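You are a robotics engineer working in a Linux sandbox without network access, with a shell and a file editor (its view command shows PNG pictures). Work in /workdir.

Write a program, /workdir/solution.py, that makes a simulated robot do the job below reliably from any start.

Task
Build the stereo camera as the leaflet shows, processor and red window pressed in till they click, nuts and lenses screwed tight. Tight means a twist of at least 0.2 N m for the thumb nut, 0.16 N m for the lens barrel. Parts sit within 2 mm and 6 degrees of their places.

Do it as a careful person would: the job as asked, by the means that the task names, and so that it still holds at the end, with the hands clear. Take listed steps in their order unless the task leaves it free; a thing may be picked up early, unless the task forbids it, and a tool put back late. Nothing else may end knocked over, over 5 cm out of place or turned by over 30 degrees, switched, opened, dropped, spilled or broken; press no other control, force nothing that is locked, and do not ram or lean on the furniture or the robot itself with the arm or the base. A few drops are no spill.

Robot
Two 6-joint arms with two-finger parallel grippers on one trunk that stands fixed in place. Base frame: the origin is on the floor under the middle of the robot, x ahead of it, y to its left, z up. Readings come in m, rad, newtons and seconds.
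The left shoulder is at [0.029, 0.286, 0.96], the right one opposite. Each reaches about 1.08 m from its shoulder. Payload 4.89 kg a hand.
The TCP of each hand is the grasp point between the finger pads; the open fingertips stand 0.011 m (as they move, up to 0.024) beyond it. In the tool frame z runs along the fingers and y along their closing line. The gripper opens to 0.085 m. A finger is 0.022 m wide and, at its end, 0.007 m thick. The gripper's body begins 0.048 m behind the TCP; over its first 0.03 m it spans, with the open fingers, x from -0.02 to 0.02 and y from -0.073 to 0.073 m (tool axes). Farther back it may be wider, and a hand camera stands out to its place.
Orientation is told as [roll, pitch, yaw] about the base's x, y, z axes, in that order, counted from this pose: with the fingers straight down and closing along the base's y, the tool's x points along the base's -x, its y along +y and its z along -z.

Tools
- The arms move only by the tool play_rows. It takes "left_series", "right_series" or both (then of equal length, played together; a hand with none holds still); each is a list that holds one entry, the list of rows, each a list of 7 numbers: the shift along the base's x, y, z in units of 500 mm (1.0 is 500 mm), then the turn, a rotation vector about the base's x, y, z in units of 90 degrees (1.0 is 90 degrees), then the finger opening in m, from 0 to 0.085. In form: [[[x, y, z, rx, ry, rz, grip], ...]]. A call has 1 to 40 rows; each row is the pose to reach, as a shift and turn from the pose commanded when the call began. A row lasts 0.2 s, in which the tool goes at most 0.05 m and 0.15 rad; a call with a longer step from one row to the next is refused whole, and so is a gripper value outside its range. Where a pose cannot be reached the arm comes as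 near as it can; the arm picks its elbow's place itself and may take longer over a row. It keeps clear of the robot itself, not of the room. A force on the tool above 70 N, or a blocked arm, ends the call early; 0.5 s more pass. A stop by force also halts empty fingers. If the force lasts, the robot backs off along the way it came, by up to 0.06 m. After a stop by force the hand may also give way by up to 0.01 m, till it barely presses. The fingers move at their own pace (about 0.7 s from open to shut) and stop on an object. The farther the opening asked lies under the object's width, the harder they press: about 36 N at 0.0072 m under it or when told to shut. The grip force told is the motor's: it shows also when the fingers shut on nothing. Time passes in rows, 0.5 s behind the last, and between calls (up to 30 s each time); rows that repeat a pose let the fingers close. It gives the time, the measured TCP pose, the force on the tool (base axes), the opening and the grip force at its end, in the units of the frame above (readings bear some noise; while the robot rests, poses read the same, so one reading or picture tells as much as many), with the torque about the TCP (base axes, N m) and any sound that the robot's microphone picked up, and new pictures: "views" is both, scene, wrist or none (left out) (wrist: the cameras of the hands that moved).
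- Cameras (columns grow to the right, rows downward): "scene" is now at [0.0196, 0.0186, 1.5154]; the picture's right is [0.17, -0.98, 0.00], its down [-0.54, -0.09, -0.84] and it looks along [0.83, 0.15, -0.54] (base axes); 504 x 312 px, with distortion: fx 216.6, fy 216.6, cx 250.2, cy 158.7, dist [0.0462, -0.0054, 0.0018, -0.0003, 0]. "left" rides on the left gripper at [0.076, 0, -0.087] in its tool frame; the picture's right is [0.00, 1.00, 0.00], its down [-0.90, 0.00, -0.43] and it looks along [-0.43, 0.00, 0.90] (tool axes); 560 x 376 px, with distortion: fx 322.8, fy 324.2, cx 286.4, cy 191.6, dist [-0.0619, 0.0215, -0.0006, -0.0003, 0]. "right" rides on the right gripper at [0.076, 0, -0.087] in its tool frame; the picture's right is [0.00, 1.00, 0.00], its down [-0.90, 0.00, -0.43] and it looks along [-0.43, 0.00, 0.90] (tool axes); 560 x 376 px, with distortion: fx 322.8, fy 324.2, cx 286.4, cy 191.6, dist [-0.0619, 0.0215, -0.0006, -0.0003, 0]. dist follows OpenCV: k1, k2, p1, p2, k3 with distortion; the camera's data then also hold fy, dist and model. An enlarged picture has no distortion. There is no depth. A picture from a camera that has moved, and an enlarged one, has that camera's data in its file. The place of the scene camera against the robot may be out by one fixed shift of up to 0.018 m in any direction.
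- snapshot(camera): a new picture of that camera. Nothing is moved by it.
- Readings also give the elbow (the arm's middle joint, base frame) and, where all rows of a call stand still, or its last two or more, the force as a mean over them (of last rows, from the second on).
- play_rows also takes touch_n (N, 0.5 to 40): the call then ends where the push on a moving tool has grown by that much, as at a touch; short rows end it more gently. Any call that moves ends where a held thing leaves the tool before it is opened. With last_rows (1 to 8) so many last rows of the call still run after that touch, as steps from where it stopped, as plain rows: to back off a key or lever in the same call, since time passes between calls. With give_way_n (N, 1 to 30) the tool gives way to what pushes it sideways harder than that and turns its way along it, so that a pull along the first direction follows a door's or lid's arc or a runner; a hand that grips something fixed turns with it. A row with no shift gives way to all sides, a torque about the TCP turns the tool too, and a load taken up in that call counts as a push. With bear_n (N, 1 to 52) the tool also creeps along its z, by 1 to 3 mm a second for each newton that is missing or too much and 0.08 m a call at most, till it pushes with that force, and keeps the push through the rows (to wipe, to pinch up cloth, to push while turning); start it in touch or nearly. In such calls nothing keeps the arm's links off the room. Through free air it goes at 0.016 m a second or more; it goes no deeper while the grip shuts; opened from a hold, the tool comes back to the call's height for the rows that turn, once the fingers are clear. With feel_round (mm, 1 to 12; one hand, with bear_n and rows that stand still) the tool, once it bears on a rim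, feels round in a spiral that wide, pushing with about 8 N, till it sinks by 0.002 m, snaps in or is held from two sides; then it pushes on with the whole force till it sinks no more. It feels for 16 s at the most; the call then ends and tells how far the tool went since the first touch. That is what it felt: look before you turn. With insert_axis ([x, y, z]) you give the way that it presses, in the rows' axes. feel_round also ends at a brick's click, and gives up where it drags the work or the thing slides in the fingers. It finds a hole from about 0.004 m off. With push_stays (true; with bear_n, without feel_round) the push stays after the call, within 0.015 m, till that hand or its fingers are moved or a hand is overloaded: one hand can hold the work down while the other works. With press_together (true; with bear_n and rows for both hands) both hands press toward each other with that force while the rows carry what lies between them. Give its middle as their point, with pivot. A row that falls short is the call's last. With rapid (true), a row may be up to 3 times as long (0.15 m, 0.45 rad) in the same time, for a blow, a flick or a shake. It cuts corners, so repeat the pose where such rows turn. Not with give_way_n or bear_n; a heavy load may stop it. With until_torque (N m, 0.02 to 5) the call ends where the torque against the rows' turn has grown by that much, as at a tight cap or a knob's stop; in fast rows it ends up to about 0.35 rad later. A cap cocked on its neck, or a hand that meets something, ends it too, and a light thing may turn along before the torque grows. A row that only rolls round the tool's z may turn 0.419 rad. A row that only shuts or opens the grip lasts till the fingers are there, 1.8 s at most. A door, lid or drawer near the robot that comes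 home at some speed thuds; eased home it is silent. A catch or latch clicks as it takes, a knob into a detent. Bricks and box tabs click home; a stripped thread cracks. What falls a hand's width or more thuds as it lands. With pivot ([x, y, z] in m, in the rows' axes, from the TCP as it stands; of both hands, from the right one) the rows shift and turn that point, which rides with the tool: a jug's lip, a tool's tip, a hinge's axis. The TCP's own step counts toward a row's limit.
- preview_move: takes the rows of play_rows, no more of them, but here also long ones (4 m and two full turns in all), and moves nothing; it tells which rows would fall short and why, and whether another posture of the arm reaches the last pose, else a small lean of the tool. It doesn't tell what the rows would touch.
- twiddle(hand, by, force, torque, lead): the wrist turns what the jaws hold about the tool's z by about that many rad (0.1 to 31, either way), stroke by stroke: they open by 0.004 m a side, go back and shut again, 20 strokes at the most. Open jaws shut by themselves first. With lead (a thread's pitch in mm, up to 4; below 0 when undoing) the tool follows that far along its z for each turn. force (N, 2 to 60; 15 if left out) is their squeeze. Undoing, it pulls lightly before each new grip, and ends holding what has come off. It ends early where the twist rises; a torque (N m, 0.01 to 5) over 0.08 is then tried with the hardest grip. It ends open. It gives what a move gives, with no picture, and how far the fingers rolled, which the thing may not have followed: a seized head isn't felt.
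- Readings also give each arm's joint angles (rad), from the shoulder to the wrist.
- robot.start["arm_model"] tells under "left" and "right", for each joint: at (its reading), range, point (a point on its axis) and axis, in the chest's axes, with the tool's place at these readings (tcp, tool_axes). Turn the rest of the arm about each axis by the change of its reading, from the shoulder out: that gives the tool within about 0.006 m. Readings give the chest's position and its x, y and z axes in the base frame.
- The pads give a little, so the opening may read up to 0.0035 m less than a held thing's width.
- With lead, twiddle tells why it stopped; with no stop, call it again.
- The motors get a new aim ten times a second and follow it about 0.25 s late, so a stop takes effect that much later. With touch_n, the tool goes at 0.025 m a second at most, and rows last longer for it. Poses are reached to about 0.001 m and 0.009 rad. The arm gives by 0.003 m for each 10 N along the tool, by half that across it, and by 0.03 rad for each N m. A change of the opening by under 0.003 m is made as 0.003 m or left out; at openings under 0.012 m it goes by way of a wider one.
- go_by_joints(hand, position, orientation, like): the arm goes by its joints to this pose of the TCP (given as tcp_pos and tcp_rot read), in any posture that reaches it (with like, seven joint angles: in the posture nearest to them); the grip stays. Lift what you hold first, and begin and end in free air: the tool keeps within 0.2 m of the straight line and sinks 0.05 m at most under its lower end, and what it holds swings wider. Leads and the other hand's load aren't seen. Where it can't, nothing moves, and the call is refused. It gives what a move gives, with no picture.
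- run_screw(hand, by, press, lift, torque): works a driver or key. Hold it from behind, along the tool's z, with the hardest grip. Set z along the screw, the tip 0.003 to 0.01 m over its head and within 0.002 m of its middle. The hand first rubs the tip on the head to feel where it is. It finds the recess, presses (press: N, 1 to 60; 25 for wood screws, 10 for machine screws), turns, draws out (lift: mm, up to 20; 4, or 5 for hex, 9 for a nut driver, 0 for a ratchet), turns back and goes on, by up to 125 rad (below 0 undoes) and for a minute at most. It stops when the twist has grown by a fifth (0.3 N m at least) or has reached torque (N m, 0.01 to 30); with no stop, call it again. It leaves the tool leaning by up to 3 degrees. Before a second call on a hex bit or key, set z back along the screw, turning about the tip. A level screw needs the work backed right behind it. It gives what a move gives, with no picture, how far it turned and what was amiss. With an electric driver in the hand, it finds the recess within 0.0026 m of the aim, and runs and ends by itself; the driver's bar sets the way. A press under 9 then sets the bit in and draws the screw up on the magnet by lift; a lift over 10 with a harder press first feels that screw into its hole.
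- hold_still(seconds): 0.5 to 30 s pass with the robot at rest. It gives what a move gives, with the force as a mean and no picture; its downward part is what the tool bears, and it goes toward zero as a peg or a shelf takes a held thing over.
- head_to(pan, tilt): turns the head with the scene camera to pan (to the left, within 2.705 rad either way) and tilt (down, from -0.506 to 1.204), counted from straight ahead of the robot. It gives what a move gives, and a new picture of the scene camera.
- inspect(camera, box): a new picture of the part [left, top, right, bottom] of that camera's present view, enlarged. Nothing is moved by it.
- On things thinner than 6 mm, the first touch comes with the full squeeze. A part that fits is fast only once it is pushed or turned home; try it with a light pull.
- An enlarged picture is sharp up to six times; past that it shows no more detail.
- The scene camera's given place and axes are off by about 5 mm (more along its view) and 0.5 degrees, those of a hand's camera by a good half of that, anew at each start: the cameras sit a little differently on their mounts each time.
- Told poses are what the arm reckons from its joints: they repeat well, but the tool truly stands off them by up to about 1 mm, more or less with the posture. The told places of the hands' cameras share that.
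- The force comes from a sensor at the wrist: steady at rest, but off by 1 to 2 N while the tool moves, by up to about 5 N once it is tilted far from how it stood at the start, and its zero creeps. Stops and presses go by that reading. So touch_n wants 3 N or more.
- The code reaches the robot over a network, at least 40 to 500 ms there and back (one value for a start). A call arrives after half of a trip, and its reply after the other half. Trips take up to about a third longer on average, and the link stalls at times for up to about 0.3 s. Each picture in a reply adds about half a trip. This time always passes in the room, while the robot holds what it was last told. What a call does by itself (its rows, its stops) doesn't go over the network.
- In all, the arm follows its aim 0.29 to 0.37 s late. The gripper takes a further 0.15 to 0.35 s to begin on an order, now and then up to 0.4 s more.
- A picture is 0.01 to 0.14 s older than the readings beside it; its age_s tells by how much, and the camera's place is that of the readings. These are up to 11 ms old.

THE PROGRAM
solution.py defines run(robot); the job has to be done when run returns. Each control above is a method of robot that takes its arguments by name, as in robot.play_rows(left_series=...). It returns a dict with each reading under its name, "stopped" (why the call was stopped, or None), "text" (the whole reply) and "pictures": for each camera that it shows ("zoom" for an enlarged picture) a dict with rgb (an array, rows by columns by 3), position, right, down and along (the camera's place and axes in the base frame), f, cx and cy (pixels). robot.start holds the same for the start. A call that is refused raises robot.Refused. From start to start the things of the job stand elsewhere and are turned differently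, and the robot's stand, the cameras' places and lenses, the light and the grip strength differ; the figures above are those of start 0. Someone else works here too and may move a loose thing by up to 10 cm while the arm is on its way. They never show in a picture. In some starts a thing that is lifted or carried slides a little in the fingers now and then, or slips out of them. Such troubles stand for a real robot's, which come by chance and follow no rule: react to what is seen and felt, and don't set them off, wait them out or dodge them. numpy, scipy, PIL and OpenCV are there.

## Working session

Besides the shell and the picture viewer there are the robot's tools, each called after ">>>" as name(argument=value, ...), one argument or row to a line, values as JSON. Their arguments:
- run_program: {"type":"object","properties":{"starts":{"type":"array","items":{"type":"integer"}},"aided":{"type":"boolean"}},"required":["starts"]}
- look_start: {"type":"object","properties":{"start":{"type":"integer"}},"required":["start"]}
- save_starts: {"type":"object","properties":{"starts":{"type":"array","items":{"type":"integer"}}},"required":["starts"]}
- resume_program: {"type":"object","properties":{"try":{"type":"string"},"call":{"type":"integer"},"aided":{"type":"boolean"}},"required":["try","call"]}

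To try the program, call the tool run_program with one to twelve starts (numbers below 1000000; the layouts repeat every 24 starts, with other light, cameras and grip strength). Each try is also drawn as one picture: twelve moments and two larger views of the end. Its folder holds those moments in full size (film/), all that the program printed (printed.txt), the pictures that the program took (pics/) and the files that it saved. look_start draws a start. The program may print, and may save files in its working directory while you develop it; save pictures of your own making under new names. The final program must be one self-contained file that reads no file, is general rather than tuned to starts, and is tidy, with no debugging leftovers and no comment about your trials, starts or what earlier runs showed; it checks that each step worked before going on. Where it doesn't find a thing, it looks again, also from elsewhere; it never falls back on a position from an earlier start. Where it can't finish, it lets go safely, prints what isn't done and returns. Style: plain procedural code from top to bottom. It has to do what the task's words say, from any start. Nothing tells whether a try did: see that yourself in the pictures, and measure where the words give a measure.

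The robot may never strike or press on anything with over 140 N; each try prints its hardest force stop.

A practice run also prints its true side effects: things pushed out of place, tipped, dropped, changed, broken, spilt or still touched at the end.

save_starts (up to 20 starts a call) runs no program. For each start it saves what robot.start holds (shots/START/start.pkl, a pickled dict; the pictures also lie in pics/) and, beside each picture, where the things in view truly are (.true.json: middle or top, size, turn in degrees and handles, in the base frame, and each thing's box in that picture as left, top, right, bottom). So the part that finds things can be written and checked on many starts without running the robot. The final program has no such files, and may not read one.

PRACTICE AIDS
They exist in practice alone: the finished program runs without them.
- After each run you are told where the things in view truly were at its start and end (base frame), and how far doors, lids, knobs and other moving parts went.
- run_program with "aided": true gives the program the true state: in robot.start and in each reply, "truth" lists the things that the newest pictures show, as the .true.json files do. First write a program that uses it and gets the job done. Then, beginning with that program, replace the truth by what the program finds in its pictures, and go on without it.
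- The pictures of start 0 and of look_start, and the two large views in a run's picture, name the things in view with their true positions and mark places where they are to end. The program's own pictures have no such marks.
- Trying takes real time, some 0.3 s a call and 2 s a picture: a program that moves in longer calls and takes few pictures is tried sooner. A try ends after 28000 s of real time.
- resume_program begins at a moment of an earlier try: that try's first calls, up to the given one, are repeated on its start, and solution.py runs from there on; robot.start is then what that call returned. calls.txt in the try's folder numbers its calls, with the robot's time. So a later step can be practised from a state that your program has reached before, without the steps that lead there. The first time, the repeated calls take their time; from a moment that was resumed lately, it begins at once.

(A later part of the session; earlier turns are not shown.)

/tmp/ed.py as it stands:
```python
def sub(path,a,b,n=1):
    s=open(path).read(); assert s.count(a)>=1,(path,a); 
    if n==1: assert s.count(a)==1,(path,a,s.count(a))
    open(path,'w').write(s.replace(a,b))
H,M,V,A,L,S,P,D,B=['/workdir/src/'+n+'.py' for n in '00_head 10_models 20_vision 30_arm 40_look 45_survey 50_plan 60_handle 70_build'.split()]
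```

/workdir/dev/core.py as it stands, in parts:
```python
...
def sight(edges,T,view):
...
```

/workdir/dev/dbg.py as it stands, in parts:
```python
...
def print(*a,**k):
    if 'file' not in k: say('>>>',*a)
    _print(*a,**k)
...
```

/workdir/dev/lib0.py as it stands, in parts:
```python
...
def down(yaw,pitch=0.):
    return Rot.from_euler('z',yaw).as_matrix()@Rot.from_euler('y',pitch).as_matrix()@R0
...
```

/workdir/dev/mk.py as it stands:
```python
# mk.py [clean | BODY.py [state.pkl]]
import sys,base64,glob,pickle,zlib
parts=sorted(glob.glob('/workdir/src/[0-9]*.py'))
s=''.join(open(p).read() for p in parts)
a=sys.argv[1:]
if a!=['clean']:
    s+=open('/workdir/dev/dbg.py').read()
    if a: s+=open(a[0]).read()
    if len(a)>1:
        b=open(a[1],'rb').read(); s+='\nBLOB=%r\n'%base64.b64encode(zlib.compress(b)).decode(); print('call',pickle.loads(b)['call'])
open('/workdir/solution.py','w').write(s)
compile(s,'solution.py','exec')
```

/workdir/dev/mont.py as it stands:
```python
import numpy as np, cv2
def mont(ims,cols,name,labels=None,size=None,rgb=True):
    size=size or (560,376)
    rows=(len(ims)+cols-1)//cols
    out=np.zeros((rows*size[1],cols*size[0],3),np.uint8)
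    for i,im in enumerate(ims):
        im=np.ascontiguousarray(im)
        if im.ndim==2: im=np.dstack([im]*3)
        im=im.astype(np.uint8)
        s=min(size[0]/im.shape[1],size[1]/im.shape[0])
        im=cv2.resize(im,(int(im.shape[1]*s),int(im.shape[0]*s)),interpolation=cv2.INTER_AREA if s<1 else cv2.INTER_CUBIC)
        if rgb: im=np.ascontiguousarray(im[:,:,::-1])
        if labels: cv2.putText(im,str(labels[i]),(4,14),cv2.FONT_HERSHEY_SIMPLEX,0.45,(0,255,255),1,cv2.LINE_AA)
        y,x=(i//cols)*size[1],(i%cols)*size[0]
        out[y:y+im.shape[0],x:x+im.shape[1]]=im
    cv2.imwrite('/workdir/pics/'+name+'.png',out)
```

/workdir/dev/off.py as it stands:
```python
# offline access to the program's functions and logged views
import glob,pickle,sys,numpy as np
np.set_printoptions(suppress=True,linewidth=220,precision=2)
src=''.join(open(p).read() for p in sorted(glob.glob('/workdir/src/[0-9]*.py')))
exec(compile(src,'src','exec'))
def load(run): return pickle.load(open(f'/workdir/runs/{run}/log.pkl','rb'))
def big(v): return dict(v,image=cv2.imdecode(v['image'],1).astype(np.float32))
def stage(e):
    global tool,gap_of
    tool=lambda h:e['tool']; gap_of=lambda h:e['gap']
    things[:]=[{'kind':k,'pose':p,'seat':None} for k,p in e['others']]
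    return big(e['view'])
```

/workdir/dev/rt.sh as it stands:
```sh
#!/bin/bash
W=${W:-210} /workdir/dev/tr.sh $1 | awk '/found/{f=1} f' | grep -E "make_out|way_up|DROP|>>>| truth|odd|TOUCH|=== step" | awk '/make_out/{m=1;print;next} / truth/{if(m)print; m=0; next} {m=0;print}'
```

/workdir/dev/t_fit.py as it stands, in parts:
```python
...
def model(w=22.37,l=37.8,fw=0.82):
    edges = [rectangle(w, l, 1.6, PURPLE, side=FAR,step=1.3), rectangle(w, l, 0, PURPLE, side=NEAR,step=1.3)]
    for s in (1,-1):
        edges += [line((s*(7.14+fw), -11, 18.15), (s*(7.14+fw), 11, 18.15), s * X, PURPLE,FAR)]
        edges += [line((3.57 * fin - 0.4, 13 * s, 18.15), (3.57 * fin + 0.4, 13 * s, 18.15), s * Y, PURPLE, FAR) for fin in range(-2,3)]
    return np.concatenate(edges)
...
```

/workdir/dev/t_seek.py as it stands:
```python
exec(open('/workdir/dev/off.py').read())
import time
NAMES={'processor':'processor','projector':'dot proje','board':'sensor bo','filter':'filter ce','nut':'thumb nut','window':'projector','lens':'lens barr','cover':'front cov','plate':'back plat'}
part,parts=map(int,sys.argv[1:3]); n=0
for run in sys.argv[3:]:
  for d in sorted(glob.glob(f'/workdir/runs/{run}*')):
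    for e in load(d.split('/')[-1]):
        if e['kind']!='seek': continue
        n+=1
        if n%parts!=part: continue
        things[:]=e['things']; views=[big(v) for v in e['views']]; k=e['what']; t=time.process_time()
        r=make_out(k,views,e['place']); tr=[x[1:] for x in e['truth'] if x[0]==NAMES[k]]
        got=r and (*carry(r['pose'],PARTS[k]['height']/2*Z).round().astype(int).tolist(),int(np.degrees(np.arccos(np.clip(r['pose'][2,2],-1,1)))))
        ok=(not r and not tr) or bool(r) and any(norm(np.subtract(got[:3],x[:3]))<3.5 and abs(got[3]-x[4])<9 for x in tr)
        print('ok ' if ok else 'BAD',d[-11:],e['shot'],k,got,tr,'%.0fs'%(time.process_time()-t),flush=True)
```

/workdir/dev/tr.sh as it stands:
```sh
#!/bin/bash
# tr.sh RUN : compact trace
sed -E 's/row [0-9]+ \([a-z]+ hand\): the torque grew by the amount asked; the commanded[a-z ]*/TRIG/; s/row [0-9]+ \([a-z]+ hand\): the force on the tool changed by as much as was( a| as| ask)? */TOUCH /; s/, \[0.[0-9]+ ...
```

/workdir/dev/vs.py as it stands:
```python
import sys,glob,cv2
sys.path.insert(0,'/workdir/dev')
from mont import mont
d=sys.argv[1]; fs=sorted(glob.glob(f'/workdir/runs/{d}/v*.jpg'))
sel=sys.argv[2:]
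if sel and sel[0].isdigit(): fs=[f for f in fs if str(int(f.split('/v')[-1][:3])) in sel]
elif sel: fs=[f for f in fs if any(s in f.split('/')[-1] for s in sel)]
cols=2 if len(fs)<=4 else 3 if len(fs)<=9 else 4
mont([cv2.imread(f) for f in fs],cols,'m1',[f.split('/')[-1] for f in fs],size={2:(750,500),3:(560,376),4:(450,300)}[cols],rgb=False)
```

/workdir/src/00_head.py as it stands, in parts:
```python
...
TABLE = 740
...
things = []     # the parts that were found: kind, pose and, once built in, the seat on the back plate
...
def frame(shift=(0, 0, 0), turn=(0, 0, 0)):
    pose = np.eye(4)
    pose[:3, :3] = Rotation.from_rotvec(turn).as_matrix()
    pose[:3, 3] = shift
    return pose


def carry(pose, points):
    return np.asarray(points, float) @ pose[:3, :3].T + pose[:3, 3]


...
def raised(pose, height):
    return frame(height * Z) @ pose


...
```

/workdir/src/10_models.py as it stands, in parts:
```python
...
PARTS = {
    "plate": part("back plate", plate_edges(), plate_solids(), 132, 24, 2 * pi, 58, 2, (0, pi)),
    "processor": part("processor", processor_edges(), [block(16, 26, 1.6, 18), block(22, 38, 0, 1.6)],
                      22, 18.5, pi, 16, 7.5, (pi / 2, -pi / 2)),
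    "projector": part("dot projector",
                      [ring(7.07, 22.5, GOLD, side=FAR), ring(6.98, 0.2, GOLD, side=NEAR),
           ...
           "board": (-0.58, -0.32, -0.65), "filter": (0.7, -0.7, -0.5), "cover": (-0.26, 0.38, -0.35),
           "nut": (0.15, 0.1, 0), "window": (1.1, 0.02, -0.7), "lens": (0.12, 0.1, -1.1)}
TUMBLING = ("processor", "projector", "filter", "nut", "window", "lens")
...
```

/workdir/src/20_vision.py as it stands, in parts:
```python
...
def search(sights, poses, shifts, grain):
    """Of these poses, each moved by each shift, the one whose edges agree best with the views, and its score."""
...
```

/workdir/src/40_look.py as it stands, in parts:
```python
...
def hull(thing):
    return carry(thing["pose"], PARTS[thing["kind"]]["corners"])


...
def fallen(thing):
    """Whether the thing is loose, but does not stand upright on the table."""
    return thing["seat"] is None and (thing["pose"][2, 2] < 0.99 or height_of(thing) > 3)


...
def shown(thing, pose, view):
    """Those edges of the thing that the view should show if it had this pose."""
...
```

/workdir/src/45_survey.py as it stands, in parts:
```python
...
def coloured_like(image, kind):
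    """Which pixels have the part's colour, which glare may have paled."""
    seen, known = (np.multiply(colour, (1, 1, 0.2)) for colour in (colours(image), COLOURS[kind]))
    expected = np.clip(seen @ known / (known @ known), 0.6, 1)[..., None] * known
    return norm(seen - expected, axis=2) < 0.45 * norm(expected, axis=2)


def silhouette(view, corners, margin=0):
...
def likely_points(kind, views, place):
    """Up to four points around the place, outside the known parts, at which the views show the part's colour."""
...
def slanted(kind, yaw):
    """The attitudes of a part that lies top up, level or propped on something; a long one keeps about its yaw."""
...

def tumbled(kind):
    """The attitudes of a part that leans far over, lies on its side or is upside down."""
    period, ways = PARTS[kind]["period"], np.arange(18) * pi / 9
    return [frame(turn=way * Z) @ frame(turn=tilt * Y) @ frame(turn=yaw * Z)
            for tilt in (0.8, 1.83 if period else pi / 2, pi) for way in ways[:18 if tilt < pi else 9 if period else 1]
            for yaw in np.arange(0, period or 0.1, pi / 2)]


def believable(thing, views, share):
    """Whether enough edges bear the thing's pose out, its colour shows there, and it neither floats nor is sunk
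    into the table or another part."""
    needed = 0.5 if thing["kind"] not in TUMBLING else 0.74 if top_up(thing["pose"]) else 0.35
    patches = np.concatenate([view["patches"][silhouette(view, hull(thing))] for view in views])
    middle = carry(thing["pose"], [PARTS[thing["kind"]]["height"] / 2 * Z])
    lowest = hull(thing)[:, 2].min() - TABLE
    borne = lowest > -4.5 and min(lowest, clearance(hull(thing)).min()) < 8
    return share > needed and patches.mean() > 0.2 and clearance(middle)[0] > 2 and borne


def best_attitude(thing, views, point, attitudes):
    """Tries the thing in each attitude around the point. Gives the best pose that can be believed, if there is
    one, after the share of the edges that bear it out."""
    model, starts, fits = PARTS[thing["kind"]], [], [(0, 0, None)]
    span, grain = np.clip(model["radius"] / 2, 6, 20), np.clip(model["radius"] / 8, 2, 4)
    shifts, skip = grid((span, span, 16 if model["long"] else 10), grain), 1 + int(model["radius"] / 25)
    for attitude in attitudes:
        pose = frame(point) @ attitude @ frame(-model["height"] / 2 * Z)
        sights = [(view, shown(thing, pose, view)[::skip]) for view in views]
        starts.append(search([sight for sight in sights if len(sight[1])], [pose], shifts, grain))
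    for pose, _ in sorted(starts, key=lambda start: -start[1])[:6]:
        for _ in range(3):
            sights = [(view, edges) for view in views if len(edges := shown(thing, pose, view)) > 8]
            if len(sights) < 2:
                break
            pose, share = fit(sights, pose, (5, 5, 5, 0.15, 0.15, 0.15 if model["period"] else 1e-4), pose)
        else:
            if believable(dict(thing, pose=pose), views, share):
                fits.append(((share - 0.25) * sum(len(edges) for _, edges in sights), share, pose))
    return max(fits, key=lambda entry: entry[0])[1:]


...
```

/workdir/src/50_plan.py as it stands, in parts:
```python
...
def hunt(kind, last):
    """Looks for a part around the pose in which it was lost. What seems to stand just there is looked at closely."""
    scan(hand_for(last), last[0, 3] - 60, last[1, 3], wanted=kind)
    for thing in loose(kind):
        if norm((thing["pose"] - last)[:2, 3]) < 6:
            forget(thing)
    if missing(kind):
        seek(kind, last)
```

```bash
cd /workdir; W=190 dev/rt.sh 037_start30 | sed -n '/DROP nut/,$p'; echo; W=190 dev/rt.sh 037_start29 | sed -n '/DROP proj/,/nut recov/p'
```

```text
[ 412 c186] === DROP nut False [ 713.83 -246.47 786.47]
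[ 430 c196] odd [[769.0, -252.0]]
[ 445 c202] make_out 46 nut [ 769. -252.] 7s - *(0.60 t179 [ 772. -251. 745.])
[ 445 c202] truth [('thumb nut', 771, -250, 747, 69, 180)]
[ 445 c202] way_up nut right tilt 179 -> 99 tool z [-0.23 0.84 -0.49] [ 0. 0.34 -0.94] opening (np.float64(25.6), 16) spot [ 700. -267.42 755.08] 1s
[ 481 c211] right {'touch_n': 4} p [ 699.9 -272.9 771.9] F [-0.2 -0.6 0.1] T [0.16 0.02 0.01] gap 25.5/39 TOUCH load [282.49 -92.1 16.09] roll 1.69
[ 481 c211] let_go p [ 699.9 -272.9 771.9] F [-0.2 -0.6 0.1] T [0.16 0.02 0.01] gap 25.5/39 TOUCH load [282.49 -92.1 16.09]
[ 493 c218] odd [[702.0, -264.0]]
[ 507 c224] make_out 50 nut [ 702. -264.] 10s - *(0.57 t89 [ 700. -262. 751.])
[ 507 c224] truth [('thumb nut', 699, -262, 753, -179, 90)]
[ 532 c230] make_out 53 nut [ 700. -267.] 9s - *(0.57 t90 [ 700. -262. 751.])
[ 532 c230] truth [('thumb nut', 699, -262, 753, -179, 90)]
[ 532 c230] way_up nut left tilt 90 -> 0 tool z [ 0.01 -0.4 -0.91] [-0. -0.91 -0.41] opening (np.float64(25.6), 16) spot [680. 60. 740.] 0s
[ 572 c240] left {'touch_n': 4} p [680. 74.9 768.3] F [ 1.1 -0.5 3.5] T [ 0.52 0.15 -0.15] gap 25.5/39 TOUCH load [ -45.25 -100.45 5.11] roll 1.54
[ 572 c240] let_go p [680. 74.9 768.3] F [ 1.1 -0.5 3.5] T [ 0.52 0.15 -0.15] gap 25.5/39 TOUCH load [ -45.25 -100.45 5.11]
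[ 599 c253] make_out 57 nut [680. 60.] 24s - - - *(0.46 t77 [756. 17. 756.]) - - - -
[ 599 c253] truth [('thumb nut', 680, 60, 747, -56, 0)]
[ 599 c253] way_up nut right tilt 77 -> 99 tool z [ 0.58 0.01 -0.82] [ 0. 0.23 -0.97] opening (np.float64(25.6), 16) spot [680. -87.42 754.86] 2s
[ 641 c259] >>> Setback the fingers missed the thumb nut
[ 655 c267] >>> nut recovered
[ 675 c277] === DROP window False [ 676.43 -149.82 783.53]
[ 694 c287] odd [[719.0, -141.0]]
[ 709 c293] make_out 66 window [ 719. -141.] 8s - *(0.64 t178 [ 722. -140. 746.])
[ 709 c293] truth [('projector', 722, -139, 748, 62, 180)]
[ 709 c293] way_up window right tilt 178 -> 99 tool z [ 0.01 -0.88 -0.47] [ 0. 0.34 -0.94] opening (np.float64(22.0), 16) spot [ 680. -267.91 753.11] 1s
[ 740 c303] right {'touch_n': 4} p [ 680.1 -273.9 769.2] F [ 0.8 -1. 0.2] T [0.23 0.12 0.05] gap 22.1/39 TOUCH load [ 282.26 -113.03 13.34] roll 1.70
[ 740 c303] let_go p [ 680.1 -273.9 769.2] F [ 0.8 -1. 0.2] T [0.23 0.12 0.05] gap 22.1/39 TOUCH load [ 282.26 -113.03 13.34]
[ 752 c310] odd [[682.0, -264.0]]
[ 766 c316] make_out 70 window [ 682. -264.] 10s (0.35 t36 [ 683. -261. 748.]) *(0.53 t91 [ 683. -263. 749.])
[ 766 c316] truth [('projector', 683, -262, 751, 1, 90)]
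[ 792 c322] make_out 73 window [ 680. -268.] 11s - *(0.52 t90 [ 684. -262. 750.])
[ 792 c322] truth [('projector', 683, -262, 751, 1, 90)]
[ 792 c322] way_up window left tilt 90 -> 0 tool z [ 0.01 -0.41 -0.91] [-0. -0.91 -0.41] opening (np.float64(22.0), 16) spot [800. 220. 740.] 0s
[ 839 c335] left {'touch_n': 4} p [800.5 236.6 769.7] F [-0.4 0.2 4.1] T [0.53 0.16 0.03] gap 21.6/39 TOUCH load [-200.92 23.02 6.16] roll 1.05
[ 839 c335] let_go p [800.5 236.6 769.7] F [-0.4 0.2 4.1] T [0.53 0.16 0.03] gap 21.6/39 TOUCH load [-200.92 23.02 6.16]
[ 866 c348] make_out 77 window [801. 219.] 3s *(0.95 t1 [800. 221. 747.])
[ 866 c348] truth [('projector', 800, 220, 748, 125, 0)]
[ 866 c348] >>> window recovered
[ 895 c360] === DROP lens True [804.91 -36.11 775.94]
[ 910 c369] odd [[843.0, -38.0]]
[ 925 c375] make_out 84 lens [843. -38.] 45s - *(0.44 t87 [839. -36. 756.]) - - - - - -
[ 925 c375] truth [('lens barr', 837, -36, 756, -89, 90)]
[ 925 c375] way_up lens right tilt 87 -> 99 tool z [ 0.21 0.01 -0.98] [-0. -0. -1.] opening (np.float64(32.0), 16) spot [ 680. -136.32 760.65] 16s
[ 980 c385] right {'touch_n': 4} p [ 680.1 -117.1 771.5] F [ 0.7 -1.1 1.4] T [0.17 0.17 0.05] gap 32.0/39 TOUCH load [ 150.6 -108.41 21.67] roll 1.32
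[ 980 c385] let_go p [ 680.1 -117.1 771.5] F [ 0.7 -1.1 1.4] T [0.17 0.17 0.05] gap 32.0/39 TOUCH load [ 150.6 -108.41 21.67]
[ 990 c391] odd [[681.0, -125.0]]
[1004 c397] make_out 88 lens [ 681. -125.] 42s - *(0.44 t88 [ 680. -124. 753.]) - - - - - -
[1004 c397] truth [('lens barr', 680, -123, 756, 1, 90)]
[1050 c403] make_out 91 lens [ 681. -136.] 40s - - - - - - - -
[1050 c403] truth [('lens barr', 680, -123, 756, 1, 90)]
[1050 c403] >>> lens NOT recovered
[1096 c410] odd [[682.0, -124.0]]
[1096 c410] >>> cover recovered
```

```bash
cd /workdir; export OMP_NUM_THREADS=1 OPENBLAS_NUM_THREADS=1; cat > /tmp/t8.py <<'E'
exec(open('/workdir/dev/off.py').read())
ims=[]
for e in load('037_start30'):
    if e.get('shot') in (57,91):
        things[:]=e['things']; views=[big(v) for v in e['views']]; k=e['what']
        views=[dict(v,patches=coloured_like(v['image'],k)) for v in views]
        pts=likely_points(k,views,e['place']); th={'kind':k,'seat':None}
        print(e['shot'],[x[1:] for x in e['truth']],np.array(pts).tolist())
        row=[]
        for v in views:
            o=v['image'].astype(np.uint8).copy(); o[v['patches']]=(255,0,0); row.append(np.hstack([v['image'].astype(np.uint8),o])[::2,::2])
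        ims.append(np.hstack(row))
        believable0=believable; believable=lambda *a:True
        for att in (slanted(k,0),tumbled(k)):
            s,q=best_attitude(th,views,pts[0],att); t=dict(th,pose=q)
            if s: print('   %.2f'%s,sum(len(shown(th,q,v)) for v in views),carry(q,PARTS[k]['height']/2*Z),'tilt %.0f'%np.degrees(np.arccos(q[2,2])),'low %.1f'%(hull(t)[:,2].min()-740),believable0(t,views,s),np.concatenate([view["patches"][silhouette(view, hull(t))] for view in views]).mean())
        believable=believable0
cv2.imwrite('pics/m1.png',np.vstack(ims)[:,:,::-1])
E
python3 /tmp/t8.py
```

```text
57 [(680, 60, 747, -56, 0)] [[760.1797494931313, 107.9890562785308, 768.0], [760.1797494931313, 11.989056278530796, 764.0], [760.1797494931313, 55.989056278530796, 752.0], [748.1797494931313, 87.9890562785308, 780.0]]
91 [(680, -123, 756, 1, 90)] [[680.6719052020451, -120.3317647936415, 760.0], [740.6719052020451, -184.3317647936415, 776.0], [664.6719052020451, -136.3317647936415, 760.0], [696.6719052020451, -136.3317647936415, 752.0]]
   0.32 332 [ 681.05 -128.59  754.75] tilt 22 low -5.4 False 0.6016958078786602
   0.31 781 [ 680.59 -120.49  750.77] tilt 91 low -5.6 False 0.7173725151253241
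```

View /workdir/pics/m1.png

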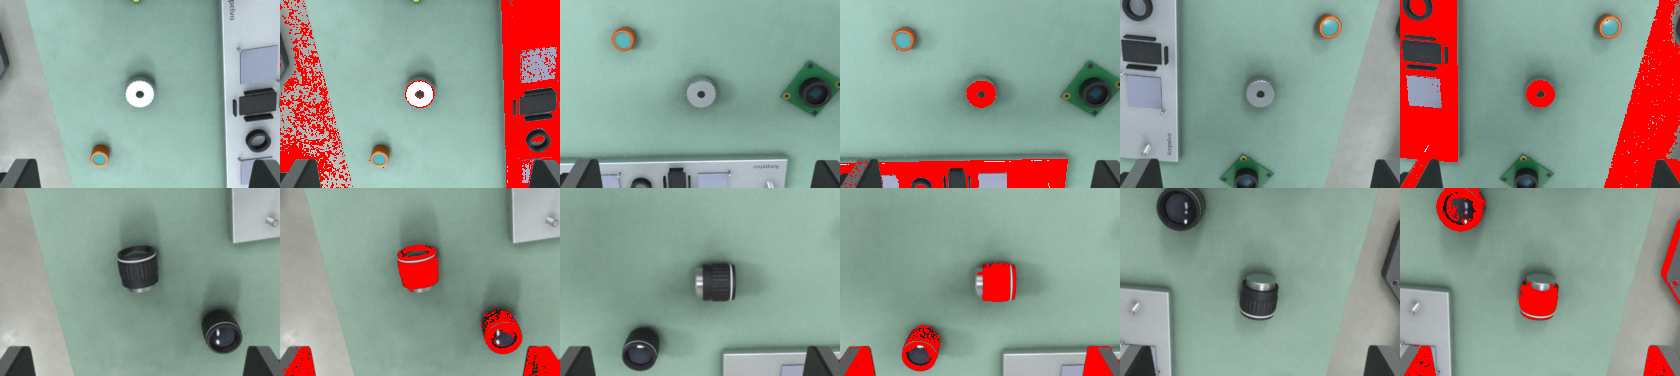

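```bash
cd /workdir; export OMP_NUM_THREADS=1 OPENBLAS_NUM_THREADS=1; cat > /tmp/e5.py <<'E'
exec(open('/tmp/ed.py').read())
sub(S,'''        sights = [(view, shown(thing, pose, view)[::skip]) for view in views]
        starts.append(search([sight for sight in sights if len(sight[1])], [pose], shifts, grain))
''','''        lowest = carry(pose, model["corners"])[:, 2].min() - TABLE
        level = grain * max(0, round(lowest / grain))
        pose = raised(pose, level - lowest)
        sights = [(view, edges) for view in views if len(edges := shown(thing, pose, view)[::skip])]
        starts.append(search(sights, [pose], shifts[shifts[:, 2] >= -level], grain))
''')
sub(M,'"nut": (0.15, 0.1, 0)','"nut": (0.15, 0.1, 0.15)')
sub(P,'''        if norm((thing["pose"] - last)[:2, 3]) < 6:''','''        if norm((thing["pose"] - last)[:2, 3]) < 6 and not fallen(thing):''')
E
python3 /tmp/e5.py; (timeout 575 python3 dev/t_seek.py 0 2 037_start30 037_start29 036_start27 > /tmp/s0.txt &  timeout 575 python3 dev/t_seek.py 1 2 037_start30 037_start29 036_start27 > /tmp/s1.txt; wait); sort -k2,2 -k3,3n /tmp/s0.txt /tmp/s1.txt | grep -E "BAD|lens|nut"; cat /tmp/s0.txt /tmp/s1.txt | wc -l
```

```text
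ok  036_start27 61 nut (689, 379, 746, 179) [(689, 379, 747, 101, 180)] 6s
ok  036_start27 65 nut (642, 319, 746, 178) [(642, 319, 747, -117, 180)] 21s
ok  036_start27 68 nut (642, 319, 746, 178) [(642, 319, 747, -117, 180)] 14s
ok  036_start27 72 nut (800, 338, 752, 90) [(800, 338, 753, -1, 90)] 16s
ok  036_start27 75 nut (799, 338, 752, 90) [(800, 338, 753, -1, 90)] 22s
ok  036_start27 79 nut (881, 321, 746, 1) [(880, 322, 747, -124, 0)] 6s
ok  036_start27 97 lens (785, 511, 756, 177) [(784, 511, 756, 66, 180)] 21s
ok  036_start27 101 lens (798, 402, 756, 89) [(798, 402, 756, -180, 90)] 27s
ok  036_start27 104 lens (798, 402, 755, 89) [(798, 402, 756, -180, 90)] 28s
ok  037_start29 59 nut (839, -138, 745, 177) [(839, -138, 747, 42, 180)] 27s
ok  037_start29 63 nut (742, -101, 751, 90) [(742, -101, 753, 1, 90)] 25s
ok  037_start29 66 nut (742, -101, 751, 91) [(742, -101, 753, 1, 90)] 29s
ok  037_start29 70 nut (700, 260, 746, 1) [(700, 260, 747, 160, 0)] 4s
ok  037_start29 80 lens (838, -168, 755, 86) [(837, -169, 756, -74, 90)] 36s
ok  037_start29 87 lens (740, -322, 755, 89) [(740, -323, 756, -1, 90)] 39s
ok  037_start29 91 lens (660, -300, 755, 0) [(660, -300, 756, 44, 0)] 32s
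ok  037_start30 46 nut (772, -251, 745, 178) [(771, -250, 747, 69, 180)] 9s
ok  037_start30 57 nut (680, 60, 746, 1) [(680, 60, 747, -56, 0)] 13s
ok  037_start30 84 lens (839, -36, 756, 86) [(837, -36, 756, -89, 90)] 34s
ok  037_start30 88 lens (680, -124, 755, 87) [(680, -123, 756, 1, 90)] 35s
ok  037_start30 91 lens (680, -124, 755, 89) [(680, -123, 756, 1, 90)] 42s
BAD 036_start27 108 lens (780, 499, 760, 179) [(780, 499, 756, 50, 0)] 29s
BAD 037_start29 52 filter (720, 340, 745, 0) [(720, 339, 747, 165, 180)] 4s
BAD 037_start29 84 lens None [(740, -323, 756, -1, 90)] 38s
BAD 037_start30 50 nut (703, -262, 752, 92) [(699, -262, 753, -179, 90)] 7s
BAD 037_start30 53 nut None [(699, -262, 753, -179, 90)] 9s
51
```

```bash
cd /workdir; export OMP_NUM_THREADS=1 OPENBLAS_NUM_THREADS=1; cat > /tmp/t9.py <<'E'
exec(open('/workdir/dev/off.py').read())
tilt=lambda q:np.degrees(np.arccos(np.clip(q[2,2],-1,1)))
b0=believable
def believable(t,views,s):
    r=b0(t,views,s); q=t['pose']
    print('      %.2f'%s,sum(len(shown(t,q,v)) for v in views),carry(q,PARTS[k]['height']/2*Z),'tilt %.0f way %.0f'%(tilt(q),np.degrees(np.arctan2(q[1,2],q[0,2]))),'low %.1f'%(hull(t)[:,2].min()-740),r); return r
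for run,shots in (('036_start27',(108,)),('037_start29',(84,)),('037_start30',(53,))):
  for e in load(run):
    if e.get('shot') in shots:
        things[:]=e['things']; views=[big(v) for v in e['views']]; k=e['what']
        views=[dict(v,patches=coloured_like(v['image'],k)) for v in views]
        pts=likely_points(k,views,e['place']); th={'kind':k,'seat':None}
        print(e['shot'],[x[1:] for x in e['truth']],np.array(pts).round().tolist())
        for att in (slanted(k,0),tumbled(k)):
            print('  family'); s,q=best_attitude(th,views,pts[0],att)
E
python3 /tmp/t9.py; python3 dev/vs.py 036_start27 108 109 110; cp pics/m1.png /tmp/a.png; python3 dev/vs.py 037_start29 84 85 86; cp pics/m1.png /tmp/b.png;  python3 dev/vs.py 037_start30 53 54 55; python3 -c "
import cv2,numpy as np
def row(p):
    i=cv2.imread(p); h,w=i.shape[0]//2,i.shape[1]//2
    return np.hstack([t[h//2-150:h//2+150,w//2-200:w//2+200] for t in (i[:h,:w],i[:h,w:],i[h:,:w])])
cv2.imwrite('pics/m1.png',np.vstack([row(p) for p in ('/tmp/a.png','/tmp/b.png','pics/m1.png')]))"
```

```text
108 [(780, 499, 756, 50, 0)] [[780.0, 500.0, 744.0], [796.0, 484.0, 744.0], [796.0, 516.0, 744.0], [764.0, 484.0, 760.0]]
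  family
      0.74 319 [779.83 499.33 755.43] tilt 0 way 85 low -1.2 False
      0.38 282 [780.15 505.11 758.18] tilt 22 way -94 low -1.9 False
      0.39 302 [777.11 494.22 760.43] tilt 18 way 81 low 0.9 False
      0.29 332 [779.16 499.23 760.17] tilt 19 way 24 low 0.5 False
      0.27 337 [779.73 499.31 758.24] tilt 20 way -26 low -1.6 False
      0.43 304 [782.62 498.5  756.12] tilt 17 way 162 low -3.3 False
  family
      0.39 855 [779.85 499.34 760.34] tilt 179 way -169 low 4.2 True
      0.29 879 [777.47 499.5  754.88] tilt 90 way -1 low -1.2 False
      0.30 780 [780.42 497.86 755.29] tilt 95 way 80 low -2.0 False
      0.30 808 [779.44 501.92 756.3 ] tilt 90 way -82 low 0.2 False
      0.29 739 [782.38 499.77 754.46] tilt 87 way 180 low -2.0 False
      0.29 756 [782.38 500.46 752.61] tilt 91 way 161 low -3.6 False
84 [(740, -323, 756, -1, 90)] [[741.0, -322.0, 760.0], [757.0, -306.0, 744.0], [725.0, -306.0, 756.0], [721.0, -334.0, 760.0]]
  family
      0.31 264 [ 741.27 -313.93  759.19] tilt 28 way -92 low -1.3 False
      0.34 286 [ 740.5  -330.29  761.8 ] tilt 26 way 80 low 1.4 False
      0.30 323 [ 741.04 -319.04  754.61] tilt 3 way 83 low -2.6 False
      0.28 327 [ 738.41 -315.25  760.1 ] tilt 28 way -147 low -0.5 False
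      0.26 330 [ 736.24 -319.12  761.03] tilt 29 way -30 low 0.4 False
      0.29 333 [ 739.95 -328.82  760.11] tilt 26 way 22 low -0.2 False
  family
      0.31 800 [ 741.2  -321.86  755.01] tilt 89 way 84 low -1.1 False
      0.32 789 [ 738.94 -320.54  754.69] tilt 89 way -83 low -1.6 False
      0.28 750 [ 740.81 -320.71  753.74] tilt 87 way -99 low -2.8 False
      0.26 766 [ 740.86 -322.52  755.  ] tilt 90 way 96 low -1.0 False
      0.22 851 [ 739.24 -322.96  757.35] tilt 173 way -60 low -0.5 False
      0.28 849 [ 744.7  -317.92  755.98] tilt 91 way -179 low -0.4 False
53 [(699, -262, 753, -179, 90)] [[700.0, -263.0, 760.0]]
  family
      0.22 225 [ 704.02 -269.41  757.11] tilt 30 way 97 low 6.5 False
      0.23 232 [ 699.07 -269.26  760.14] tilt 29 way 33 low 9.6 False
      0.23 217 [ 693.23 -263.63  750.49] tilt 23 way -80 low 0.4 False
      0.22 224 [ 695.48 -266.19  752.14] tilt 24 way -155 low 2.0 False
      0.21 228 [ 704.06 -268.02  756.09] tilt 3 way 70 low 8.1 False
      0.29 223 [ 698.65 -268.49  758.31] tilt 25 way 158 low 8.1 False
  family
      0.33 537 [ 699.39 -261.1   748.87] tilt 174 way 46 low 0.3 False
      0.33 540 [ 696.93 -261.38  752.7 ] tilt 86 way 85 low -0.3 False
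      0.34 554 [ 703.97 -261.85  751.68] tilt 91 way 95 low -1.3 False
      0.27 490 [ 695.5  -261.73  753.1 ] tilt 92 way 64 low 0.1 False
      0.32 494 [ 695.94 -259.33  754.66] tilt 93 way 37 low 1.5 False
      0.31 425 [ 699.88 -267.65  757.16] tilt 42 way 0 low 6.2 False
```

View /workdir/pics/m1.png

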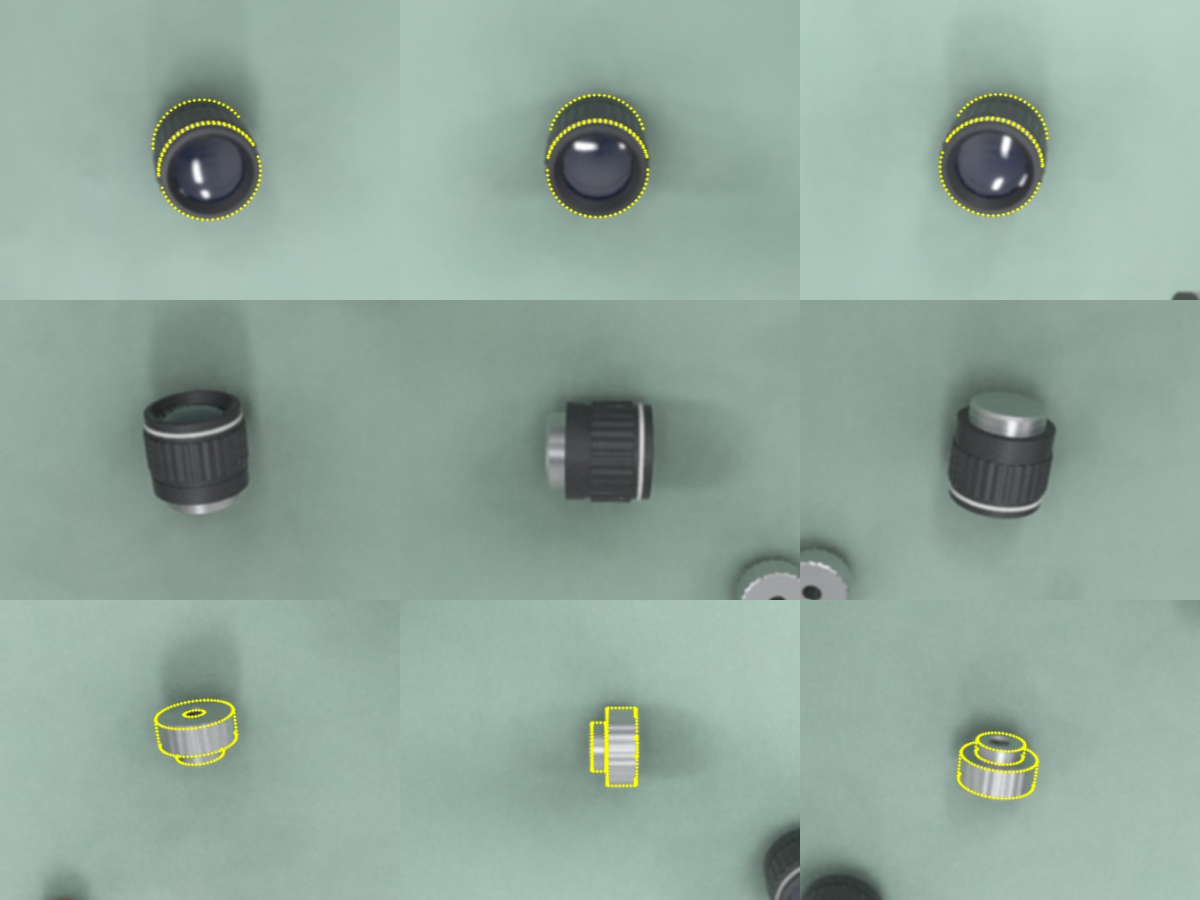

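```bash
cd /workdir; export OMP_NUM_THREADS=1 OPENBLAS_NUM_THREADS=1; cat > /tmp/e6.py <<'E'
exec(open('/tmp/ed.py').read())
s=open(S).read(); a=s.index('def tumbled'); b=s.index('def believable')
s=s[:a]+'''def tumbled(kind):
    """The attitudes of a part that leans far over, lies on its side or is upside down."""
    if PARTS[kind]["period"]:
        ways, yaws, lying = np.arange(24) * pi / 12, (0, pi / 2), 1.83
        inverted = [(way, pi, 0) for way in ways[:12]]
    else:
        ways, yaws, lying, inverted = np.arange(36) * pi / 18, (0,), pi / 2, [(0, pi, 0)]
    angles = inverted + [(way, tilt, yaw) for tilt in (0.8, lying) for way in ways for yaw in yaws]
    return [frame(turn=turn) for turn in Rotation.from_euler("ZYZ", angles).as_rotvec()]


'''+s[b:]
s=s.replace('else 0.74 if top_up','else 0.65 if top_up')
open(S,'w').write(s)
E
python3 /tmp/e6.py; (timeout 1500 python3 dev/t_seek.py 0 2 037 036 035 034 > /tmp/s0.txt &  timeout 1500 python3 dev/t_seek.py 1 2 037 036 035 034 > /tmp/s1.txt; wait); sort -k2,2 -k3,3n /tmp/s0.txt /tmp/s1.txt | grep -E "BAD"; cat /tmp/s0.txt /tmp/s1.txt | wc -l
```

```text
Still running in the background as job /tmp/bash_jobs.1000/394ed5cdd20c (pid 7132).
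```

```bash
cd /workdir; python3 dev/mk.py
```

```text
(no output)
```

>>> run_program(
  starts=[24,25,26,27,29,30],
  aided=true,
)

```text
start 24: the program ran to its end; ended at 1201 s after 567 calls; force stops 0; side effects: none; picture: runs/038_start24/film.png
truly, at the start (base frame, m): back plate middle [0.843, 0.052, 0.752], turned -71.0 degrees; sensor board middle [0.708, 0.435, 0.747], turned 56.0 degrees; filter cell middle [0.609, 0.216, 0.747], turned 58.0 degrees; sensor board middle [0.803, -0.385, 0.747], turned -24.0 degrees; filter cell middle [0.737, -0.379, 0.747], turned -157.0 degrees; dot projector middle [0.911, -0.151, 0.752], turned -105.0 degrees; front cover middle [0.698, 0.088, 0.757], turned -102.0 degrees; processor module middle [0.805, 0.389, 0.749], turned 160.0 degrees; thumb nut middle [0.827, 0.305, 0.747], turned 25.0 degrees; thumb nut middle [0.701, -0.217, 0.747], turned -169.0 degrees; projector window middle [0.774, -0.156, 0.748], turned 9.0 degrees; lens barrel middle [0.919, 0.301, 0.756], turned -31.0 degrees; lens barrel middle [0.984, -0.024, 0.756], turned 130.0 degrees
truly, at the end (base frame, m): back plate middle [0.807, 0.083, 0.752], turned -107.0 degrees; sensor board middle [0.824, 0.136, 0.759], turned 73.0 degrees; filter cell middle [0.79, 0.031, 0.768], turned 56.0 degrees; front cover middle [0.807, 0.083, 0.767], turned -107.0 degrees; thumb nut middle [0.841, 0.191, 0.762], turned -10.0 degrees; thumb nut middle [0.774, -0.025, 0.762], turned -162.0 degrees; projector window middle [0.802, 0.066, 0.786], turned 52.0 degrees; lens barrel middle [0.791, 0.031, 0.796], turned -42.0 degrees; lens barrel middle [0.824, 0.136, 0.796], turned 133.0 degrees
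Setback: the processor is not where it was
The stereo camera is built.

start 25: the program ran to its end; ended at 1185 s after 624 calls; force stops 0; side effects: none; picture: runs/038_start25/film.png
truly, at the start (base frame, m): back plate middle [0.824, 0.114, 0.752], turned -92.0 degrees; sensor board middle [0.69, 0.43, 0.747], turned 9.0 degrees; filter cell middle [0.729, 0.194, 0.747], turned 159.0 degrees; sensor board middle [0.851, -0.348, 0.747], turned 51.0 degrees; filter cell middle [0.951, 0.18, 0.747], turned -95.0 degrees; dot projector middle [0.786, -0.075, 0.752], turned -148.0 degrees; front cover middle [0.987, -0.105, 0.757], turned 82.0 degrees; processor module middle [0.879, 0.302, 0.749], turned -22.0 degrees; thumb nut middle [1.026, 0.198, 0.747], turned -89.0 degrees; thumb nut middle [0.738, -0.195, 0.747], turned -108.0 degrees; projector window middle [0.711, -0.121, 0.748], turned -135.0 degrees; lens barrel middle [0.837, 0.474, 0.756], turned -33.0 degrees; lens barrel middle [0.706, 0.07, 0.756], turned 74.0 degrees
truly, at the end (base frame, m): back plate middle [0.822, 0.112, 0.752], turned -95.0 degrees; sensor board middle [0.818, 0.058, 0.759], turned -95.0 degrees; filter cell middle [0.817, 0.058, 0.768], turned 125.0 degrees; filter cell middle [0.826, 0.167, 0.768], turned -100.0 degrees; dot projector middle [0.82, 0.094, 0.762], turned 147.0 degrees; front cover middle [0.822, 0.112, 0.767], turned -95.0 degrees; processor module middle [0.823, 0.131, 0.762], turned -95.0 degrees; thumb nut middle [0.831, 0.225, 0.762], turned -111.0 degrees; thumb nut middle [0.813, 0.0, 0.762], turned -86.0 degrees; projector window middle [0.821, 0.094, 0.786], turned 133.0 degrees; lens barrel middle [0.827, 0.167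, 0.796], turned -45.0 degrees; lens barrel middle [0.818, 0.057, 0.796], turned 76.0 degrees
Setback: the processor has slid in the fingers
Setback: the thumb nut slipped out of the fingers
Setback: the red window has slid in the fingers
The stereo camera is built.

start 26: the program ran to its end; ended at 1242 s after 618 calls; force stops 0; side effects: none; picture: runs/038_start26/film.png
truly, at the start (base frame, m): back plate middle [0.776, 0.258, 0.752], turned 79.0 degrees; sensor board middle [0.678, 0.325, 0.747], turned 118.0 degrees; filter cell middle [0.707, 0.445, 0.747], turned 59.0 degrees; sensor board middle [0.647, -0.24, 0.747], turned 7.0 degrees; filter cell middle [0.654, 0.175, 0.747], turned -49.0 degrees; dot projector middle [0.726, -0.173, 0.752], turned -31.0 degrees; front cover middle [0.911, 0.097, 0.757], turned 88.0 degrees; processor module middle [0.857, 0.429, 0.749], turned -100.0 degrees; thumb nut middle [0.911, 0.327, 0.747], turned 56.0 degrees; thumb nut middle [0.762, -0.217, 0.747], turned 82.0 degrees; projector window middle [0.711, -0.001, 0.748], turned -56.0 degrees; lens barrel middle [0.92, 0.434, 0.756], turned -161.0 degrees; lens barrel middle [0.647, 0.048, 0.756], turned -138.0 degrees
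truly, at the end (base frame, m): back plate middle [0.777, 0.255, 0.752], turned 75.0 degrees; sensor board middle [0.791, 0.308, 0.759], turned 75.0 degrees; filter cell middle [0.791, 0.308, 0.768], turned 74.0 degrees; filter cell middle [0.763, 0.202, 0.768], turned -49.0 degrees; dot projector middle [0.782, 0.273, 0.762], turned 117.0 degrees; front cover middle [0.777, 0.254, 0.767], turned 75.0 degrees; processor module middle [0.772, 0.237, 0.762], turned -105.0 degrees; thumb nut middle [0.807, 0.364, 0.762], turned 85.0 degrees; thumb nut middle [0.748, 0.146, 0.762], turned 89.0 degrees; projector window middle [0.782, 0.272, 0.786], turned -129.0 degrees; lens barrel middle [0.763, 0.201, 0.796], turned -168.0 degrees; lens barrel middle [0.792, 0.308, 0.796], turned -116.0 degrees
Setback: the dot projector has slid in the fingers
Setback: the front cover has slid in the fingers
Setback: the red window slipped out of the fingers
The stereo camera is built.

start 27: the program ran to its end; ended at 1190 s after 560 calls; force stops 0; side effects: none; picture: runs/038_start27/film.png
truly, at the start (base frame, m): back plate middle [0.795, 0.145, 0.752], turned -90.0 degrees; sensor board middle [0.677, 0.44, 0.747], turned 17.0 degrees; filter cell middle [0.989, 0.306, 0.747], turned -62.0 degrees; sensor board middle [0.691, 0.167, 0.747], turned 3.0 degrees; filter cell middle [0.711, 0.027, 0.747], turned -72.0 degrees; dot projector middle [0.765, -0.109, 0.752], turned -92.0 degrees; front cover middle [0.949, 0.121, 0.757], turned 91.0 degrees; processor module middle [0.859, 0.23, 0.749], turned -12.0 degrees; thumb nut middle [0.763, 0.432, 0.747], turned -146.0 degrees; thumb nut middle [0.679, 0.088, 0.747], turned -37.0 degrees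; projector window middle [0.877, -0.073, 0.748], turned -173.0 degrees; lens barrel middle [0.747, 0.506, 0.756], turned 140.0 degrees; lens barrel middle [0.771, -0.179, 0.756], turned 130.0 degrees
truly, at the end (base frame, m): back plate middle [0.794, 0.146, 0.752], turned -90.0 degrees; sensor board middle [0.794, 0.091, 0.759], turned -90.0 degrees; filter cell middle [0.794, 0.201, 0.768], turned -61.0 degrees; sensor board middle [0.794, 0.201, 0.759], turned -90.0 degrees; filter cell middle [0.794, 0.091, 0.768], turned -86.0 degrees; front cover middle [0.794, 0.146, 0.767], turned -90.0 degrees; processor module middle [0.794, 0.165, 0.762], turned -90.0 degrees; thumb nut middle [0.794, 0.259, 0.762], turned -177.0 degrees; thumb nut middle [0.794, 0.033, 0.762], turned -97.0 degrees; projector window middle [0.794, 0.128, 0.786], turned 141.0 degrees; lens barrel middle [0.794, 0.091, 0.796], turned 117.0 degrees; lens barrel middle [0.794, 0.201, 0.796], turned 154.0 degrees
The stereo camera is built.

start 29: the program ran to its end; ended at 1136 s after 557 calls; force stops 0; side effects: none; picture: runs/038_start29/film.png
truly, at the start (base frame, m): back plate middle [0.819, 0.032, 0.752], turned 104.0 degrees; sensor board middle [0.775, 0.216, 0.747], turned -73.0 degrees; filter cell middle [0.716, 0.177, 0.747], turned -149.0 degrees; sensor board middle [0.661, 0.078, 0.747], turned -149.0 degrees; filter cell middle [0.698, -0.11, 0.747], turned -167.0 degrees; dot projector middle [0.705, -0.238, 0.752], turned -163.0 degrees; front cover middle [0.951, 0.183, 0.757], turned -102.0 degrees; processor module middle [0.659, 0.164, 0.749], turned 31.0 degrees; thumb nut middle [0.647, 0.236, 0.747], turned -47.0 degrees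; thumb nut middle [0.801, -0.259, 0.747], turned -161.0 degrees; projector window middle [0.653, -0.035, 0.748], turned 174.0 degrees; lens barrel middle [0.83, 0.372, 0.756], turned 98.0 degrees; lens barrel middle [0.837, -0.169, 0.756], turned -30.0 degrees
truly, at the end (base frame, m): back plate middle [0.818, 0.032, 0.752], turned 103.0 degrees; sensor board middle [0.805, 0.085, 0.759], turned -77.0 degrees; filter cell middle [0.804, 0.085, 0.768], turned -166.0 degrees; sensor board middle [0.831, -0.021, 0.759], turned 103.0 degrees; front cover middle [0.818, 0.032, 0.767], turned 104.0 degrees; processor module middle [0.822, 0.014, 0.762], turned 103.0 degrees; thumb nut middle [0.791, 0.142, 0.762], turned -112.0 degrees; thumb nut middle [0.844, -0.078, 0.762], turned -162.0 degrees; projector window middle [0.814, 0.05, 0.786], turned 143.0 degrees; lens barrel middle [0.805, 0.086, 0.796], turned 82.0 degrees; lens barrel middle [0.831, -0.021, 0.796], turned -24.0 degrees; wooden sleeve middle [0.815, 0.645, 0.808], turned -90.0 degrees
Setback: the lens barrel does not sit right
The stereo camera is built.

start 30: the program ran to its end; ended at 1484 s after 695 calls; force stops 0; side effects: none; picture: runs/038_start30/film.png
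truly, at the start (base frame, m): back plate middle [0.783, 0.018, 0.752], turned -88.0 degrees; sensor board middle [0.651, 0.042, 0.747], turned 81.0 degrees; filter cell middle [0.679, -0.034, 0.747], turned 136.0 degrees; sensor board middle [0.905, -0.154, 0.747], turned -175.0 degrees; filter cell middle [0.64, -0.336, 0.747], turned -24.0 degrees; dot projector middle [0.902, -0.246, 0.752], turned 157.0 degrees; front cover middle [0.924, 0.094, 0.757], turned 102.0 degrees; processor module middle [0.661, 0.202, 0.749], turned 20.0 degrees; thumb nut middle [0.783, 0.342, 0.747], turned 54.0 degrees; thumb nut middle [0.683, -0.246, 0.747], turned 68.0 degrees; projector window middle [0.651, -0.156, 0.748], turned 137.0 degrees; lens barrel middle [0.916, 0.268, 0.756], turned -84.0 degrees; lens barrel middle [0.748, -0.191, 0.756], turned -23.0 degrees
truly, at the end (base frame, m): back plate middle [0.785, 0.017, 0.752], turned -93.0 degrees; sensor board middle [0.788, 0.072, 0.759], turned 87.0 degrees; filter cell middle [0.783, -0.037, 0.768], turned 118.0 degrees; sensor board middle [0.783, -0.037, 0.759], turned 87.0 degrees; dot projector middle [0.785, -0.001, 0.762], turned -132.0 degrees; front cover middle [0.786, 0.016, 0.767], turned -93.0 degrees; processor module middle [0.787, 0.036, 0.762], turned 87.0 degrees; thumb nut middle [0.792, 0.13, 0.762], turned 33.0 degrees; thumb nut middle [0.779, -0.096, 0.762], turned 102.0 degrees; projector window middle [0.785, -0.002, 0.786], turned 153.0 degrees; lens barrel middle [0.788, 0.071, 0.796], turned -95.0 degrees; lens barrel middle [0.783, -0.038, 0.796], turned -162.0 degrees
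Setback: the sensor board has slid in the fingers
Setback: the sensor board is not where it was
Setback: the red window has slid in the fingers
Setback: the lens barrel slipped out of the fingers
Setback: the lens barrel has slid in the fingers
The stereo camera is built.
```

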